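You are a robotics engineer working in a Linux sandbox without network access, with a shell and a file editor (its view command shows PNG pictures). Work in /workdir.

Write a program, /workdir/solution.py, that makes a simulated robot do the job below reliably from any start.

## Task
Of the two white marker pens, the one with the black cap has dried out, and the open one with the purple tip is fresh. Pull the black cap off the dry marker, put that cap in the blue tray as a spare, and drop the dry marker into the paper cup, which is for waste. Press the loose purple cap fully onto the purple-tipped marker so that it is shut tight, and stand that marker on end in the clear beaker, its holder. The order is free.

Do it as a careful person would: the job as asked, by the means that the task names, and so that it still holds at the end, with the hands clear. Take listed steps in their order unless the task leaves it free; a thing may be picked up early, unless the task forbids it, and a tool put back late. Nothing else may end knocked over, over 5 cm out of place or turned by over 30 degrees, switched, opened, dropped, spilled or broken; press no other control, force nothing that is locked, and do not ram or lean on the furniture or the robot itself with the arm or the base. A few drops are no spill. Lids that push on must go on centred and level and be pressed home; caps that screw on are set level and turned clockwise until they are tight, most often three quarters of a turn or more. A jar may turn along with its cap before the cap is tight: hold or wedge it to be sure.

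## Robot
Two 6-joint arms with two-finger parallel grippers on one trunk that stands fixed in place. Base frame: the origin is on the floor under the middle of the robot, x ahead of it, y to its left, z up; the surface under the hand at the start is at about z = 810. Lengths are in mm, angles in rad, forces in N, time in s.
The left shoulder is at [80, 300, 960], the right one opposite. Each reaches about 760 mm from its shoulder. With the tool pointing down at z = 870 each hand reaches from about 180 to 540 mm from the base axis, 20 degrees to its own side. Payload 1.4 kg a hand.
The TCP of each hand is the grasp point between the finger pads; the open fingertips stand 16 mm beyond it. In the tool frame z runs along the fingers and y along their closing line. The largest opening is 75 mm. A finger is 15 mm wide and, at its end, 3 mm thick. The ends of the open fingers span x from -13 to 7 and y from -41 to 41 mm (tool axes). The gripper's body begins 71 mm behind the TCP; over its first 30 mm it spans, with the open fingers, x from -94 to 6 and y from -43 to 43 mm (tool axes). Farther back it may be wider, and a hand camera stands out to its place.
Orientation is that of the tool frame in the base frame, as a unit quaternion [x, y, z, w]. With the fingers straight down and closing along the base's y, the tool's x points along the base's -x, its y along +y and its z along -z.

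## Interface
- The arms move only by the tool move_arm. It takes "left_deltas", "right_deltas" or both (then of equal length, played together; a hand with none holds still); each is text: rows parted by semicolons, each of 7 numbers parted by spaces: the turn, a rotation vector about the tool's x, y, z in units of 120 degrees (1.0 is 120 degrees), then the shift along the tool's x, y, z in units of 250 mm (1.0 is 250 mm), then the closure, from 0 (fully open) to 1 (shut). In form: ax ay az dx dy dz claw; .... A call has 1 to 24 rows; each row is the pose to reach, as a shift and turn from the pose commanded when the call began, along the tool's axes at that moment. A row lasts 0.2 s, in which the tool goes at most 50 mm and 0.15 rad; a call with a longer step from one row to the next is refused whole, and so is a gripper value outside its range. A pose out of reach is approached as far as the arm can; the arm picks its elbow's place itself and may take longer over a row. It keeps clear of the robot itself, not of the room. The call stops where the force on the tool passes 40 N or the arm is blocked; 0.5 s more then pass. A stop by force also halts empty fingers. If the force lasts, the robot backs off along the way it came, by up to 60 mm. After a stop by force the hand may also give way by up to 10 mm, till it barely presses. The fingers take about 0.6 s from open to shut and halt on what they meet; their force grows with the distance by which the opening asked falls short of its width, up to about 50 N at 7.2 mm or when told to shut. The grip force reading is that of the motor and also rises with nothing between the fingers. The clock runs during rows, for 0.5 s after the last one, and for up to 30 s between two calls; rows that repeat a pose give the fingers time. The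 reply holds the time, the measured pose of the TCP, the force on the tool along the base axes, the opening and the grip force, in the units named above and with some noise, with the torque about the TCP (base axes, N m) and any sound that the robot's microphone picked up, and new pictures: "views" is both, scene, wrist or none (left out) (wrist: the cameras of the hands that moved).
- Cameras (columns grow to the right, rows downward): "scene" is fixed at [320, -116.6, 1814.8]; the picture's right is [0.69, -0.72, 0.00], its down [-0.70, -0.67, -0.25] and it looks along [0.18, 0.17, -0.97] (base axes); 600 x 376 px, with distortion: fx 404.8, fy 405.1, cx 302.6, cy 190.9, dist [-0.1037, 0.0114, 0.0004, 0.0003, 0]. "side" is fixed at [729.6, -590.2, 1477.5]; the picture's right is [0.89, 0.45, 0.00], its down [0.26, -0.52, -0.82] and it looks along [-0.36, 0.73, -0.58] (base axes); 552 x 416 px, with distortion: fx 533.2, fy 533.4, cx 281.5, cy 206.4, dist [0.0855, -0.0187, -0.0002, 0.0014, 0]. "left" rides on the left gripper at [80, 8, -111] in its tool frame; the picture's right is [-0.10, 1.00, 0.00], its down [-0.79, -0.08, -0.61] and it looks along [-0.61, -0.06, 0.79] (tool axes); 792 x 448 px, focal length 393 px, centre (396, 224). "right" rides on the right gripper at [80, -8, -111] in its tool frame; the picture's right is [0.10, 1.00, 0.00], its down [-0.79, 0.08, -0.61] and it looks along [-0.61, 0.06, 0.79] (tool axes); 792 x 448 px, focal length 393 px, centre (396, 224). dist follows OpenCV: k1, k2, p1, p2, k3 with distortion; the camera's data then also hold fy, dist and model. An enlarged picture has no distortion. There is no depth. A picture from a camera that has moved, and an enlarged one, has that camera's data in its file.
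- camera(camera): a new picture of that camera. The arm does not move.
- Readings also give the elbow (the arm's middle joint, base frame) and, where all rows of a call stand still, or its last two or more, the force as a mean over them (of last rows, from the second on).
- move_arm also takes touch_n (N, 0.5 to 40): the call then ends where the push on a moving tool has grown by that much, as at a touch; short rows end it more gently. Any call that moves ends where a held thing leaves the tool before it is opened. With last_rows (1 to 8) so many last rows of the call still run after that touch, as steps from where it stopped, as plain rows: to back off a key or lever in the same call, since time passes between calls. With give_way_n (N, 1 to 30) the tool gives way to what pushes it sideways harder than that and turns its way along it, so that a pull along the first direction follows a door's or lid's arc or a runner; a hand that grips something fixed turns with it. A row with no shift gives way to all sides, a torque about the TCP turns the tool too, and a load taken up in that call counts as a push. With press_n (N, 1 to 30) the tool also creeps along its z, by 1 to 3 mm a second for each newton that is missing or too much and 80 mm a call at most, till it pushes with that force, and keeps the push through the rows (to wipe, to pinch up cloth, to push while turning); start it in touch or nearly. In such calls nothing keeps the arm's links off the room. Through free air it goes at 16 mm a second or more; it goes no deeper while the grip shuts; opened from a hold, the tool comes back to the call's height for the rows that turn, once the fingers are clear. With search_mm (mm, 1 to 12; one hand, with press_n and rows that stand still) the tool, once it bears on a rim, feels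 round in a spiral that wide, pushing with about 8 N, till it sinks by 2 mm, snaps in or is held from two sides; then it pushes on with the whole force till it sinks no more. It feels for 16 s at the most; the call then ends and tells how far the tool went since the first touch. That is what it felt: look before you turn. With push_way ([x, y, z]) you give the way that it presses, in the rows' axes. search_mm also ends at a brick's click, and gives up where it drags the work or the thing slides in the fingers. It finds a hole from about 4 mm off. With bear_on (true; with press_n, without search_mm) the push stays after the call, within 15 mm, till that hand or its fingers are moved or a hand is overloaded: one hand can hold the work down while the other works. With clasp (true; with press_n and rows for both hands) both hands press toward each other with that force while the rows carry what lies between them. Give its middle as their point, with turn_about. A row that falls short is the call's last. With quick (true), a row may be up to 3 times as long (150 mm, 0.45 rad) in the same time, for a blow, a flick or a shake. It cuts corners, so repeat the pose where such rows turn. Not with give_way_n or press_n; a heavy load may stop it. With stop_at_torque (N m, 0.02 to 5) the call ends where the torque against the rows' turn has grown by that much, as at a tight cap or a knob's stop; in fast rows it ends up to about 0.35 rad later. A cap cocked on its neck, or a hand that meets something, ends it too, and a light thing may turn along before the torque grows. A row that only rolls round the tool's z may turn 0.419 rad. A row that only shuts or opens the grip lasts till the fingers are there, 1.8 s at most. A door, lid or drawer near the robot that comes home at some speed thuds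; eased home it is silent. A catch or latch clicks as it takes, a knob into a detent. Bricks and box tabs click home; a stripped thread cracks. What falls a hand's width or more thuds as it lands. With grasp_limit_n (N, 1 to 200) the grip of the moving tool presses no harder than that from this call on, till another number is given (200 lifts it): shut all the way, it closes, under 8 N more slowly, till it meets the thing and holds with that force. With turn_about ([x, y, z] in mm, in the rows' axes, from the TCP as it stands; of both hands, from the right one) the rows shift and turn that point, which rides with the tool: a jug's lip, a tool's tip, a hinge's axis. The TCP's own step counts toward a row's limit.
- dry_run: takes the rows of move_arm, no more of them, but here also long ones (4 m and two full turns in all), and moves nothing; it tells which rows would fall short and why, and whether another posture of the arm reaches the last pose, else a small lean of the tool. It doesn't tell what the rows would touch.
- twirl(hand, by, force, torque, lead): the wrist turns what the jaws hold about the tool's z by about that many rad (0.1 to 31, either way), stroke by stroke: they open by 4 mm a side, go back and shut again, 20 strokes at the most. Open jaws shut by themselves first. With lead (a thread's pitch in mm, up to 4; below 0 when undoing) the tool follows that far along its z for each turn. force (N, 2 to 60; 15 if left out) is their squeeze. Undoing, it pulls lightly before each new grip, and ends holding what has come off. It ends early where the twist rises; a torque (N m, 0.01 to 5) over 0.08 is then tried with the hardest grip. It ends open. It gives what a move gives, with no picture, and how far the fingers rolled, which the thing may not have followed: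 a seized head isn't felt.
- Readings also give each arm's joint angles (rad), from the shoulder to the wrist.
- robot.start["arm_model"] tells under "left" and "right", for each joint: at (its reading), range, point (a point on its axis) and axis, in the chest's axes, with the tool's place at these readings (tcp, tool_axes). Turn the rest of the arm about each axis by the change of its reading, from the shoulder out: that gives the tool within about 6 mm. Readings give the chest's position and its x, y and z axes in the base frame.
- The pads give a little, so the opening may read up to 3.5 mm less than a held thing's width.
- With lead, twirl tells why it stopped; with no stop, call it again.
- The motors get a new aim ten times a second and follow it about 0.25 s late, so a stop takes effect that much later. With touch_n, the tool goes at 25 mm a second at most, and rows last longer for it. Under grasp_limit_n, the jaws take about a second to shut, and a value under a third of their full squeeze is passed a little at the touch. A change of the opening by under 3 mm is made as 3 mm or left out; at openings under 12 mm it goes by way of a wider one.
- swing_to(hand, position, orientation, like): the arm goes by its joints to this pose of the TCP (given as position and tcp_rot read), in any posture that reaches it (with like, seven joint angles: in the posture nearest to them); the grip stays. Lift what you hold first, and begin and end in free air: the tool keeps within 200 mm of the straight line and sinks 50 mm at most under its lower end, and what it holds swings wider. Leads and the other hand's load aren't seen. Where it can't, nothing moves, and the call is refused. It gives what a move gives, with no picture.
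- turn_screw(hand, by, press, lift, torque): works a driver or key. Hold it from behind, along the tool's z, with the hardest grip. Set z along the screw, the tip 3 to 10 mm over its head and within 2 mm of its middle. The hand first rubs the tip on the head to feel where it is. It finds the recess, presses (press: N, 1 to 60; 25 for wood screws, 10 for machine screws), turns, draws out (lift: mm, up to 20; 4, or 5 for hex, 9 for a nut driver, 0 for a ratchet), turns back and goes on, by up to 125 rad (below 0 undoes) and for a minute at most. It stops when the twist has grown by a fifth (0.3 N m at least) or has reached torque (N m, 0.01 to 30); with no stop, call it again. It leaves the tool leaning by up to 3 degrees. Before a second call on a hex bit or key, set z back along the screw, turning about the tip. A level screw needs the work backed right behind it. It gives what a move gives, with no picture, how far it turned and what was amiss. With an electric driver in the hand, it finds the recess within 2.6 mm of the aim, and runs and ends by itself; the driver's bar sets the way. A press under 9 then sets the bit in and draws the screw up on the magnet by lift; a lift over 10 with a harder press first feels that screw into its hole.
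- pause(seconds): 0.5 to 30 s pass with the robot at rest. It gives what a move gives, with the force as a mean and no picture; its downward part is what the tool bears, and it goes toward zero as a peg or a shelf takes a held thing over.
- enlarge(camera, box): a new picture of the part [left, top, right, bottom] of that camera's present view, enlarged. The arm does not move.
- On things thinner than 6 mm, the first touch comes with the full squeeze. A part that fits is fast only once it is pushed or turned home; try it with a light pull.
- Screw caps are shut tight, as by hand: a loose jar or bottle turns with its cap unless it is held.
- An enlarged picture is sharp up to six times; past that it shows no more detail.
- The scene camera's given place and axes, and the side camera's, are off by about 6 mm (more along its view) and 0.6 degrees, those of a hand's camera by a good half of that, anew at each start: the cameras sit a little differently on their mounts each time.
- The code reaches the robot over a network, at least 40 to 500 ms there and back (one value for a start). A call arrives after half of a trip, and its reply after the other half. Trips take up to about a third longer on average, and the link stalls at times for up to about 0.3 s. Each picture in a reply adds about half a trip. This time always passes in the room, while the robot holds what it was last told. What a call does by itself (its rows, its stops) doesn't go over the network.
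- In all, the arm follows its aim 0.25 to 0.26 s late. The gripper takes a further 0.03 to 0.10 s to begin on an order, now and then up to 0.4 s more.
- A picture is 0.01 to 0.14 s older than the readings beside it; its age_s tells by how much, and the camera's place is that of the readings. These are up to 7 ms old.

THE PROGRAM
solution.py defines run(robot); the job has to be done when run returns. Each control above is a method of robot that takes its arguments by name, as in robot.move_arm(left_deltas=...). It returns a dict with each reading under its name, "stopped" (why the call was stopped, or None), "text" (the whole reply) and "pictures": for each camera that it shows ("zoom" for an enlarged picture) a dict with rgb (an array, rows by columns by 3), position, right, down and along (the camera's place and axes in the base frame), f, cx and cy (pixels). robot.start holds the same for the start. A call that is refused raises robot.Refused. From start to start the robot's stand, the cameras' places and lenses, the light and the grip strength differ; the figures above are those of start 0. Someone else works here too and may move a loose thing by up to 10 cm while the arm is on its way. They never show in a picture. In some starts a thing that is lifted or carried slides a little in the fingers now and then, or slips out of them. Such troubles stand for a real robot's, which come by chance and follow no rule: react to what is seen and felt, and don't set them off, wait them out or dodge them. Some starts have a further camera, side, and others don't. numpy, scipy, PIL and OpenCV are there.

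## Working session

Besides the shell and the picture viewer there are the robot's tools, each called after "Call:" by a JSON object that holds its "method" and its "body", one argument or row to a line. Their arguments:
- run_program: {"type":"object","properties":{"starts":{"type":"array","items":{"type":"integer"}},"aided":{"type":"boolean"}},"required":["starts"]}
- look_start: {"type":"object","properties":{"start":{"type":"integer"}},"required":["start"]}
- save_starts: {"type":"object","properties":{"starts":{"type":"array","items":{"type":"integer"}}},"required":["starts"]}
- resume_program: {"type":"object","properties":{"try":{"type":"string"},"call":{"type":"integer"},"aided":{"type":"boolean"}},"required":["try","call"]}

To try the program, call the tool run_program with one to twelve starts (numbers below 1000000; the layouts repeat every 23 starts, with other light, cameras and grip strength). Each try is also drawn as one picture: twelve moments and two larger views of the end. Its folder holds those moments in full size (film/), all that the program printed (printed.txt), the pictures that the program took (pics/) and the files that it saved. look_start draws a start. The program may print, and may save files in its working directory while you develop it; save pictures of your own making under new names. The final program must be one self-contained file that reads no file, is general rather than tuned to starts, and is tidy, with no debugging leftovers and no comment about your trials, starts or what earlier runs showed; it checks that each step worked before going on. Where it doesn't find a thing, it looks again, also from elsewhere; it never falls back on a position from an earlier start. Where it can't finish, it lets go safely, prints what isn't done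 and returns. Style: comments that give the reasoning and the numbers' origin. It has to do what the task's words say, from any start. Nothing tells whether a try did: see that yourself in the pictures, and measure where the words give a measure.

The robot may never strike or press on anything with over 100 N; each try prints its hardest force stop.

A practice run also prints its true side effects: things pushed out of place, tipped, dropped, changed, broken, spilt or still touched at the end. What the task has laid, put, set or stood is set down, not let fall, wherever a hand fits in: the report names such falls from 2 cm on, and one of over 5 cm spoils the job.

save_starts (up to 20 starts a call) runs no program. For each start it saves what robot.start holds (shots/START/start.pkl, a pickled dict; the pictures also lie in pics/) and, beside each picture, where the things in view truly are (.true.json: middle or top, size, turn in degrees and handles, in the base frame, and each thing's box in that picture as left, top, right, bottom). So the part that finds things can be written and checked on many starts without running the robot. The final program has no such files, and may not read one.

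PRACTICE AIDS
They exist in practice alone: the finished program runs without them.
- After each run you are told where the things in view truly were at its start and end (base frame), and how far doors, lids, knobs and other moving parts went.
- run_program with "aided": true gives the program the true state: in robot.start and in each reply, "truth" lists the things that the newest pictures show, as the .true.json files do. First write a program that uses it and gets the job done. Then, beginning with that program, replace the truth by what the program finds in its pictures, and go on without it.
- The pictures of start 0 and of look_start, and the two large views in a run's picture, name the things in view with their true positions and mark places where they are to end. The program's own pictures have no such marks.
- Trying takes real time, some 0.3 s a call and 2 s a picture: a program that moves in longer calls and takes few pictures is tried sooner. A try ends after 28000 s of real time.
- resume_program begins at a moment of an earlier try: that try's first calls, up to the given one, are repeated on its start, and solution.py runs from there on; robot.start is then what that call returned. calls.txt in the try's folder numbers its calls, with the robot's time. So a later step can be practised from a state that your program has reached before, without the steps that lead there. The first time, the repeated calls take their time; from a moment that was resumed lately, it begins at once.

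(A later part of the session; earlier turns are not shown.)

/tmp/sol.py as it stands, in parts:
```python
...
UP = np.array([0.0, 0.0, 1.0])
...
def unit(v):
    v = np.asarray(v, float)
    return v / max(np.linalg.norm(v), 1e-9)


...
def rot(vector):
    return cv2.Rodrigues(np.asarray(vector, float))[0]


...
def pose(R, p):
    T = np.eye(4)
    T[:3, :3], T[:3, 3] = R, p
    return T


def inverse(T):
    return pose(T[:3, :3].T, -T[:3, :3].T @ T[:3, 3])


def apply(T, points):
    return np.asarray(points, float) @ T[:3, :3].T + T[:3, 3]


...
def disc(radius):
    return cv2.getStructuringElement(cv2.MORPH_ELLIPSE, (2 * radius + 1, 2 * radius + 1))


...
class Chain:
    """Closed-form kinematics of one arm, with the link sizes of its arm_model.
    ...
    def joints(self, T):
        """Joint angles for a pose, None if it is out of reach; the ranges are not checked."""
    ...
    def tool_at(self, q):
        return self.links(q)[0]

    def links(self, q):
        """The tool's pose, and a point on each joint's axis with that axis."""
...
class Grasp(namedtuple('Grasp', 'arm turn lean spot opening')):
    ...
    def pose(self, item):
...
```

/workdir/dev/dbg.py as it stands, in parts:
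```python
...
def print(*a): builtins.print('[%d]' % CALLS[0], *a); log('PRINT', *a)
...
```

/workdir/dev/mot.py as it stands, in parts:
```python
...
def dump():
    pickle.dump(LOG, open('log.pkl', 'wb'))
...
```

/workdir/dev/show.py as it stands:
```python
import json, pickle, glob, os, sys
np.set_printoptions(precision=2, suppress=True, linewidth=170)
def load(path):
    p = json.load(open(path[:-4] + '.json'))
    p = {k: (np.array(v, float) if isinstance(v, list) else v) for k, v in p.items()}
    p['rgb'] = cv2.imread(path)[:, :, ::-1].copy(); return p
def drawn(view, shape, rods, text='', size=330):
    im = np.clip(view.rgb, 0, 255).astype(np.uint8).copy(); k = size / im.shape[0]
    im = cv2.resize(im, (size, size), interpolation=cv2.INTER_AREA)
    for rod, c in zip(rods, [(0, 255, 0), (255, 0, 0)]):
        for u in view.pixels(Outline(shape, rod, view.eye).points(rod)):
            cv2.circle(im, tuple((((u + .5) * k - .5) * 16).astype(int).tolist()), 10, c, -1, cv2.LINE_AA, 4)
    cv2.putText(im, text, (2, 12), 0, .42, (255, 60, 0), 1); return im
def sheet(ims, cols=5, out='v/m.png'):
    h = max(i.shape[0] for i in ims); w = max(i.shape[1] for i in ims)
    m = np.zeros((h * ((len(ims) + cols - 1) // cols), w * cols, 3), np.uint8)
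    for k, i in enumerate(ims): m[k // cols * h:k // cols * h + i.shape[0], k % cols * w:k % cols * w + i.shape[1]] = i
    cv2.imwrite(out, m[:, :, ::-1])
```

View /workdir/v/cal8.png

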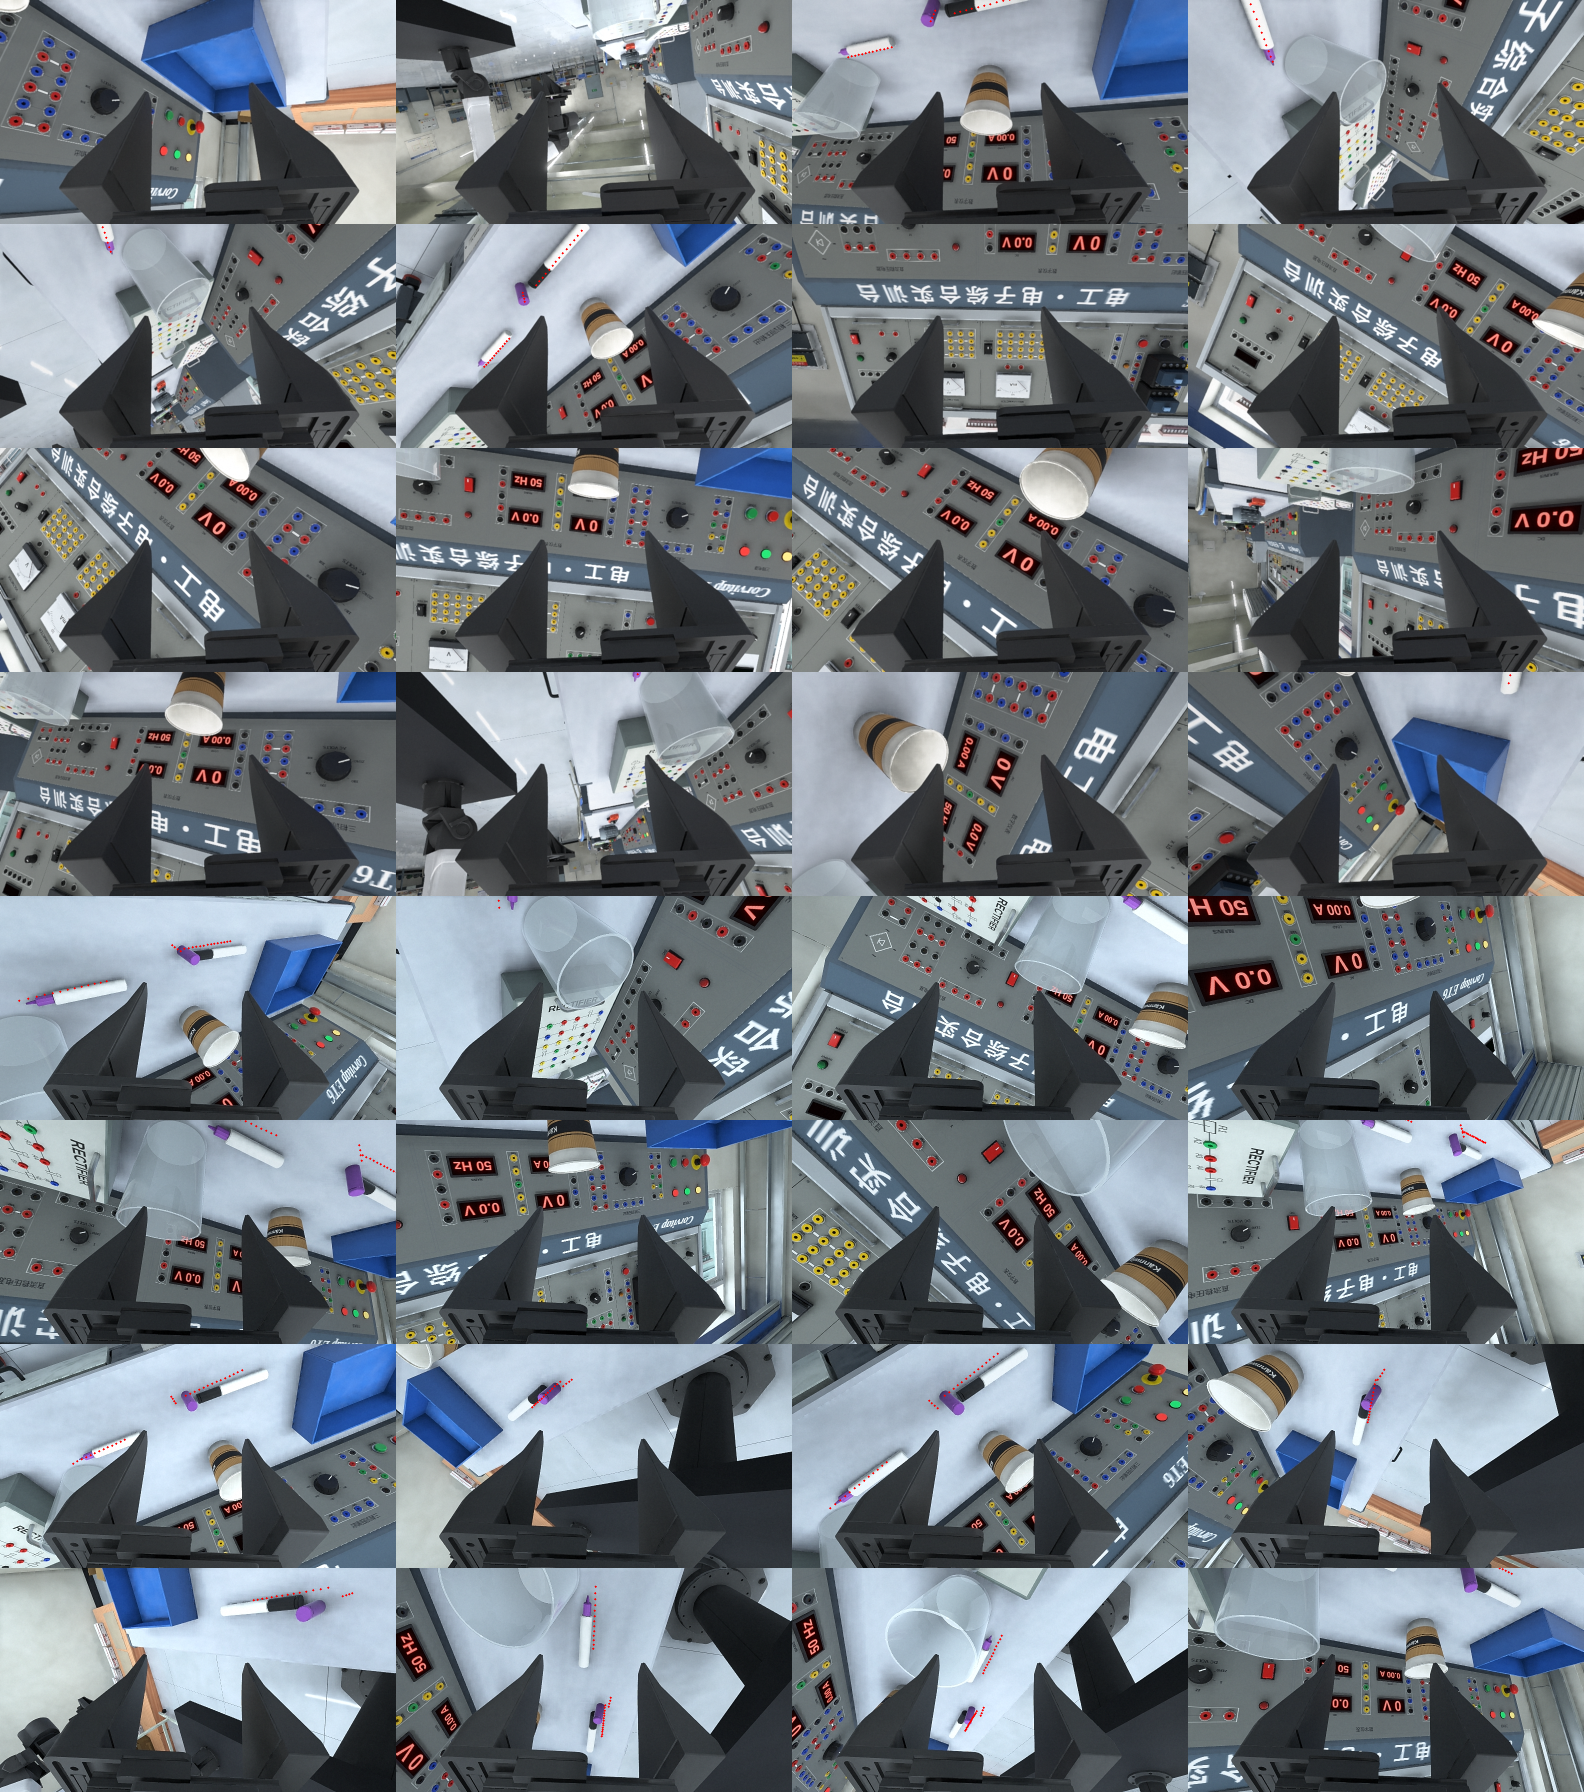

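```bash
cd /workdir && cat > dev/t_cal.py <<'E'
import sys, pickle, glob, json, os
sys.path.insert(0, '/tmp')
from sol import *
np.set_printoptions(precision=2, suppress=True, linewidth=170)
for s in (8, 5, 4):
    m, chest, data = pickle.load(open(f'runs/020_start{s}/cal.pkl', 'rb'))
    files = sorted(f for f in glob.glob(f'runs/020_start{s}/pics/*.png') if '000_' not in f)
    ims = [cv2.imread(f) for f in files]
    sift = cv2.SIFT_create(3000, contrastThreshold=0.02)
    feats = []
    for name in ('left', 'right'):
        st = np.array([cv2.cvtColor(im, cv2.COLOR_BGR2GRAY) for im, d in zip(ims, data) if d[0] == name])
        hand = cv2.dilate((np.percentile(st, 85, axis=0) < 85).astype(np.uint8), disc(6))
        for im, d in zip(ims, data):
            if d[0] == name:
                k, de = sift.detectAndCompute(im, (1 - hand) * 255)
                feats.append((np.array([p.pt for p in k]), de))
    bf = cv2.BFMatcher()
    pairs = []
    for i in range(32):
        for j in range(i):
            mm = bf.knnMatch(feats[i][1], feats[j][1], k=2)
            g = [a for a, b in mm if a.distance < 0.7 * b.distance]
            if len(g) < 12: continue
            a = feats[i][0][[x.queryIdx for x in g]]; b = feats[j][0][[x.trainIdx for x in g]]
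            # consistent with the read poses to within 8 degrees
            def rays(pic, u): 
                r = pic['along'] + np.outer((u[:, 0] - pic['cx']) / pic['f'], pic['right']) + np.outer((u[:, 1] - pic['cy']) / pic['f'], pic['down'])
                return r / np.linalg.norm(r, axis=1)[:, None]
            K = np.array([[392.7, 0, 396], [0, 392.7, 224], [0, 0, 1]])
            E, mask = cv2.findEssentialMat(a, b, K, cv2.RANSAC, 0.999, 1.0)
            if E is None or E.shape != (3, 3): continue
            mask = mask.ravel() > 0
            if mask.sum() < 14: continue
            ra, rb = rays(data[i][3], a[mask]), rays(data[j][3], b[mask])
            base = unit(data[i][3]['position'] - data[j][3]['position'])
            e = np.einsum('ij,ij->i', np.cross(ra, rb), np.tile(base, (len(ra), 1)))
            if np.median(np.abs(e)) > 0.15: continue
            pairs.append((i, j, a[mask], b[mask]))
    print(s, len(pairs), sum(len(p[2]) for p in pairs))
    pickle.dump(pairs, open(f'v/pairs{s}.pkl', 'wb'))
E
time python dev/t_cal.py
```

```text
8 222 9637
5 250 11440
4 269 10852
real	1m17.239s
user	1m27.079s
sys	0m1.902s
```

```bash
cd /workdir && cat > dev/t_cal2.py <<'E'
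import sys, pickle, glob, json, os
sys.path.insert(0, '/tmp')
from sol import *
from scipy.optimize import least_squares
np.set_printoptions(precision=2, suppress=True, linewidth=170)
def load(s):
    m, chest, data = pickle.load(open(f'runs/020_start{s}/cal.pkl', 'rb'))
    pairs = pickle.load(open(f'v/pairs{s}.pkl', 'rb'))
    chains = {n: Chain(m[n], np.array(chest)) for n in ('left', 'right')}
    qs = [chains[d[0]].joints(d[1]) for d in data]
    return m, chest, data, pairs, chains, qs
def campose(pic): return pose(np.column_stack([pic['right'], pic['down'], pic['along']]), pic['position'])
def epi(C, I, J, A, B):
    ra = np.einsum('nij,nj->ni', C[I, :3, :3], A); rb = np.einsum('nij,nj->ni', C[J, :3, :3], B)
    base = C[I, :3, 3] - C[J, :3, 3]
    e = np.einsum('ij,ij->i', np.cross(ra, rb), base)
    return 392.7 * e / np.sqrt(np.sum(np.cross(ra, base) ** 2, 1) + np.sum(np.cross(rb, base) ** 2, 1))
def norm(u):
    r = np.c_[(u - [396, 224]) / 392.7, np.ones(len(u))]; return r / np.linalg.norm(r, axis=1)[:, None]
def gravity(ch, q):
    T, o, a = ch.links(q)
    masses = [((o[1] + o[2]) / 2, 1.0, 1), ((o[2] + o[3]) / 2, 1.0, 2), (o[4], 0.5, 3), (apply(T, [-30, 0, -90]), 0.8, 5)]
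    tau = np.zeros(6)
    for p, mass, last in masses:
        for k in range(last + 1): tau[k] += a[k] @ np.cross(p - o[k], -UP * 9.81 * mass) / 1000
    return tau
if __name__ == '__main__':
  for s in (8, 5, 4):
    m, chest, data, pairs, chains, qs = load(s)
    rng = np.random.default_rng(0)
    sel = [rng.permutation(len(p[2]))[:20] for p in pairs]
    I = np.concatenate([[p[0]] * len(k) for p, k in zip(pairs, sel)]); J = np.concatenate([[p[1]] * len(k) for p, k in zip(pairs, sel)])
    A = norm(np.vstack([p[2][k] for p, k in zip(pairs, sel)])); B = norm(np.vstack([p[3][k] for p, k in zip(pairs, sel)]))
    C0 = np.array([campose(d[3]) for d in data])
    mounts = [inverse(chains[d[0]].tool_at(q)) @ C for d, q, C in zip(data, qs, C0)]
    taus = [gravity(chains[d[0]], q) for d, q in zip(data, qs)]
    def cams(x, mode):
        out = []
        for i, (d, q, M) in enumerate(zip(data, qs, mounts)):
            p = x[:48].reshape(2, 24)[int(d[0] == 'right')]
            dq = p[:6].copy()
            if mode >= 1: dq = dq + p[12:18] * taus[i] + p[18:24] * np.tanh(taus[i] / 0.05)
            if mode >= 2: dq = dq + x[48:].reshape(32, 6)[i]
            out.append(chains[d[0]].tool_at(q + dq) @ M @ pose(rot(p[9:12]), p[6:9]))
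        return np.array(out)
    print('start', s, 'none: median px', np.median(np.abs(epi(C0, I, J, A, B))))
    sig = np.tile(np.r_[[0.04] * 6, [2] * 3, [0.005] * 3, [0.005] * 3, [0.02] * 3, [0.01] * 6], 2)
    x = np.zeros(48)
    for mode in (0, 1, 2):
        if mode == 2: x = np.r_[x, np.zeros(192)]; sig = np.r_[sig, np.full(192, 0.005)]
        for scale in (5, 1):
            def f(y):
                e = epi(cams(y * sig, mode), I, J, A, B)
                return np.r_[np.sign(e) * scale * np.sqrt(np.log1p((e / scale) ** 2)) / 3, y]
            x = least_squares(f, x / sig, max_nfev=12).x * sig
        print(' mode', mode, 'median px %.2f' % np.median(np.abs(epi(cams(x, mode), I, J, A, B))))
        for p in x[:48].reshape(2, 24): print('    dq', np.degrees(p[:6]), 'mount', p[6:9], np.degrees(p[9:12]), *(['k', np.degrees(p[12:18]), 'play', np.degrees(p[18:])] if mode else []))
        if mode == 2: print('    rest sd', np.degrees(x[48:].reshape(2, 16, 6).std(1)))
E
time python dev/t_cal2.py
```

```text
start 8 none: median px 7.0495619379109
 mode 0 median px 0.58
    dq [-2.26  1.11 -0.57 -0.17  0.57 -1.43] mount [-0.49  1.62 -1.5 ] [-0.35  0.15  0.1 ]
    dq [-2.05  1.14  0.14  4.42 -0.33 -2.18] mount [ 0.29  0.26 -5.84] [-0.09  0.29  0.17]
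 mode 1 median px 0.45
    dq [-2.03  0.11  0.26 -0.35  0.57 -1.43] mount [-0.51  1.09  0.18] [-0.28  0.13  0.09] k [ 0.    0.05 -0.04  0.29 -0.33  0.32] play [-0.    0.01  0.02 -0.02  0.26  0.03]
    dq [-1.83  0.75  0.44  3.99 -0.36 -2.22] mount [ 0.3  -0.99 -3.63] [-0.02  0.29  0.17] k [ 0.    0.02 -0.08  0.52 -0.22  0.08] play [-0.    0.05  0.03  0.25  0.24  0.2 ]
 mode 2 median px 0.21
    dq [-1.48  0.17  0.1  -0.51  0.66 -1.37] mount [-0.44  0.67  0.14] [-0.2   0.07  0.05] k [0.   0.04 0.02 0.25 0.27 0.03] play [-0.    0.01  0.01 -0.03  0.13  0.06]
    dq [-1.48  1.98 -0.44  3.54 -0.45 -2.17] mount [ 0.57 -3.6  -2.79] [-0.02  0.3   0.16] k [-0.    0.01 -0.19  1.16 -0.02 -0.04] play [-0.    0.12 -0.03  0.22  0.38 -0.07]
    rest sd [[0.08 0.02 0.02 0.02 0.04 0.04]
 [0.12 0.09 0.22 0.08 0.11 0.13]]
start 5 none: median px 6.581093683115398
 mode 0 median px 0.53
    dq [ 1.58  1.27 -0.19 -0.58 -1.06  2.  ] mount [ 0.88 -0.22 -1.15] [-0.18  0.03  0.01]
    dq [ 0.58  1.44 -0.99 -2.81  1.54  1.87] mount [2.17 1.91 0.75] [-0.12  0.13  0.01]
 mode 1 median px 0.43
    dq [ 1.26  0.11  0.14 -0.36 -1.05  2.01] mount [ 0.89 -0.31  0.81] [-0.08  0.   -0.01] k [ 0.    0.05  0.02  0.22 -0.15  0.46] play [ 0.    0.01  0.01 -0.02  0.25  0.04]
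    dq [ 0.47  0.07  0.16 -2.58  1.58  1.85] mount [2.17 2.38 2.08] [-0.06  0.13  0.01] k [ 0.    0.06 -0.05  0.14  0.26 -0.23] play [-0.    0.    0.01 -0.16  0.04  0.12]
 mode 2 median px 0.19
    dq [ 1.21  0.21 -0.41  0.22 -1.16  2.  ] mount [ 0.59 -0.33  0.17] [-0.09  0.07  0.06] k [-0.    0.06  0.01  0.06  0.33  0.05] play [ 0.    0.01 -0.03  0.01  0.09  0.11]
    dq [ 0.32 -0.42  0.27 -2.79  1.52  1.59] mount [1.53 0.94 1.15] [-0.08  0.14  0.05] k [-0.    0.08  0.02 -0.08  0.1  -0.02] play [-0.   -0.03  0.02 -0.17  0.12  0.08]
    rest sd [[0.1  0.03 0.02 0.03 0.05 0.04]
 [0.07 0.04 0.03 0.03 0.05 0.06]]
start 4 none: median px 5.378978112176186
 mode 0 median px 0.65
    dq [ 0.89  1.14 -0.84  1.77 -1.69  3.  ] mount [ -1.48   0.49 -13.5 ] [-0.14 -0.37 -0.17]
    dq [ 0.1   0.94 -0.62  0.49  0.73  0.8 ] mount [-1.78  2.75 -3.09] [-0.24 -0.21 -0.04]
 mode 1 median px 0.56
    dq [ 0.82 -0.41 -0.1   1.81 -1.7   2.99] mount [ -1.59  -0.63 -10.18] [ 0.   -0.38 -0.17] k [-0.    0.08 -0.05  0.6   0.16  0.08] play [-0.   -0.03 -0.01  0.11  0.31  0.03]
    dq [ 0.16 -0.13  0.6   0.12  0.72  0.83] mount [-1.34  1.94 -0.54] [-0.21 -0.2  -0.06] k [-0.    0.05 -0.11  0.45 -0.08 -0.05] play [ 0.   -0.01  0.04  0.01  0.17  0.12]
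 mode 2 median px 0.24
    dq [ 0.43  0.03 -0.18  0.93 -1.75  3.04] mount [-1.45 -1.71 -6.09] [ 0.01 -0.3  -0.1 ] k [ 0.    0.05  0.04  0.72  0.41 -0.01] play [ 0.    0.   -0.01  0.06  0.16  0.02]
    dq [-0.57 -0.3   0.56 -0.26  0.89  0.59] mount [-1.44  0.65 -0.43] [-0.14 -0.13 -0.01] k [-0.    0.07  0.02  0.26  0.43  0.  ] play [-0.   -0.02  0.03 -0.02  0.2   0.01]
    rest sd [[0.18 0.03 0.05 0.04 0.08 0.09]
 [0.07 0.03 0.03 0.03 0.04 0.04]]
real	1m15.412s
user	1m45.236s
sys	0m0.429s
```

```bash
cd /workdir && ls runs/019_start5/pics | head -24; for f in $(ls runs/019_start5/pics/*zoom.json | sed -n '1p;12p'); do cat $f; echo; done; cat runs/019_start5/pics/000_scene.json; echo; python - <<'E'
import sys, pickle
sys.path.insert(0, '/tmp')
from sol import *
np.set_printoptions(precision=3, suppress=True, linewidth=170)
m, chest, data = pickle.load(open('runs/020_start8/cal.pkl','rb'))
for n,T,q,pic,truth in data[::4]:
    ch=Chain(m[n],np.array(chest)); k=ch.joints(T)
    print(n, k, np.array(q)[[0,1,3,4,5,6]], Rotation.from_matrix(T[:3,:3]).as_quat())
E
cat dev/t_survey.py ed.py tr.sh
```

```text
000_left.json
000_left.png
000_right.json
000_right.png
000_scene.json
000_scene.png
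000_side.json
000_side.png
007_scene.json
007_scene.png
008_zoom.json
008_zoom.png
009_zoom.json
009_zoom.png
010_zoom.json
010_zoom.png
011_zoom.json
011_zoom.png
012_zoom.json
012_zoom.png
013_scene.json
013_scene.png
014_zoom.json
014_zoom.png
{"position": [263.3, 62.8, 1827.7], "right": [-0.553, -0.8332, 0.0], "down": [-0.8197, 0.544, -0.1797], "along": [0.1497, -0.0994, -0.9837], "f": 2008.7, "cx": 767.1, "cy": 333.0, "age_s": 0.037}
{"position": [263.3, 62.8, 1827.7], "right": [-0.553, -0.8332, 0.0], "down": [-0.8197, 0.544, -0.1797], "along": [0.1497, -0.0994, -0.9837], "f": 2011.1, "cx": 177.0, "cy": 555.9, "age_s": 0.047}
{"position": [263.3, 62.8, 1827.7], "right": [-0.553, -0.8332, 0.0], "down": [-0.8197, 0.544, -0.1797], "along": [0.1497, -0.0994, -0.9837], "f": 380.2, "cx": 302.6, "cy": 190.9, "fy": 380.4, "dist": [-0.1037, 0.0114, 0.0004, 0.0003, 0], "model": "radial", "age_s": 0.019}
left [-0.309  0.191  1.568  1.148  0.528 -1.383] [0.307 0.19  1.569 1.147 2.098 1.381] [-0.517  0.808  0.087  0.269]
left [-0.79   0.317  1.408  0.626  0.087  0.728] [ 0.789  0.316  1.408  0.625  1.656 -0.728] [0.622 0.68  0.028 0.386]
left [ 0.088  0.142  1.857  0.243 -0.788 -0.414] [-0.089  0.141  1.859  0.243  0.782  0.414] [-0.045  0.847 -0.406  0.34 ]
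left [-0.152  0.046  1.675  0.73  -0.295 -0.072] [0.152 0.047 1.674 0.731 1.274 0.072] [ 0.087  0.928 -0.175  0.317]
right [0.46  0.341 1.487 0.957 0.577 0.53 ] [0.461 0.342 1.487 0.958 0.995 0.531] [-0.017  0.945  0.327  0.016]
right [ 0.429 -0.045  1.938  0.603 -0.095  0.065] [ 0.429 -0.045  1.937  0.606  1.663  0.065] [-0.157  0.934  0.034  0.318]
right [0.773 0.409 1.162 1.19  0.116 1.166] [0.773 0.41  1.161 1.19  1.454 1.166] [0.181 0.964 0.188 0.06 ]
right [ 0.852  0.151  1.795  0.309  0.288 -1.72 ] [ 0.853  0.154  1.791  0.312  1.283 -1.721] [ 0.875 -0.192  0.061 -0.44 ]
for f in ('src/a_head.py', 'src/b_vision.py', 'src/c_survey.py', 'src/d_world.py', 'dev/show.py'): exec(open(f).read())
import time
for s in range(40):
    st = pickle.load(open(f'shots/{s}/start.pkl', 'rb')); p = st['pictures']['scene']
    th = json.load(open(f'shots/{s}/pics/000_scene.true.json'))['things']
    T = lambda n: [np.array(t['centre']) for t in th if t['name'] == n]
    mk = sorted(T('marker'), key=lambda c: c[1]); t0 = time.time()
    c = marker_candidates(p); out = []
    def rank(pts, true):
        d = [np.linalg.norm((q - true)[:2]) for q in pts]
        k = int(np.argmin(d)) if d else -1
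        return '%d/%d %4.0f' % (k, len(d), d[k] if d else 999)
    out.append(rank([r.point for r in c['purple']], mk[0] + [0, -31.5, 0])); out.append(rank([r.point for r in c['black']], mk[1] + [0, -31.5, 0]))
    caps = sorted(T('marker cap'), key=lambda c: c[1])
    out.append(rank(spot_candidates(p, 'purple'), caps[0])); out.append(rank(spot_candidates(p, 'black'), caps[1]))
    out.append(rank(vessel_candidates(p, CUP_RADIUS, CUP_HEIGHT), T('paper cup')[0])); out.append(rank(vessel_candidates(p, BEAKER_RADIUS, BEAKER_HEIGHT), T('beaker')[0]))
    t = find_tray(p)
    print(s, ' | '.join(out), (t.centre - T('parts tray')[0])[:2].round(), (2 * t.half).round(), '%.1fs' % (time.time() - t0))
def sub(path, old, new):
    path = path if '/' in path else 'src/' + [f for f in __import__('os').listdir('src') if f.startswith(path + '_')][0]
    s = open(path).read(); assert s.count(old) == 1, (path, old, s.count(old)); open(path, 'w').write(s.replace(old, new))
def cut(path, start, stop, new=''):
    path = path if '/' in path else 'src/' + [f for f in __import__('os').listdir('src') if f.startswith(path + '_')][0]
    s = open(path).read(); assert s.count(start) == 1, (path, start, s.count(start)); a = s.index(start); b = s.index(stop, a + 1) if stop else len(s)
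    open(path, 'w').write(s[:a] + new + s[b:])
#!/bin/sh
# tr.sh run from to [width]
grep -v "rim \|look $\|None \['stops so far" runs/$1/trace.txt | awk -F'[][ ]' -v a=$2 -v b=$3 '$2>=a && $2<=b' | sed 's/ [0-9]*s\]/]/; s/-> None//; s/  */ /g' | cut -c1-${4:-170}
```

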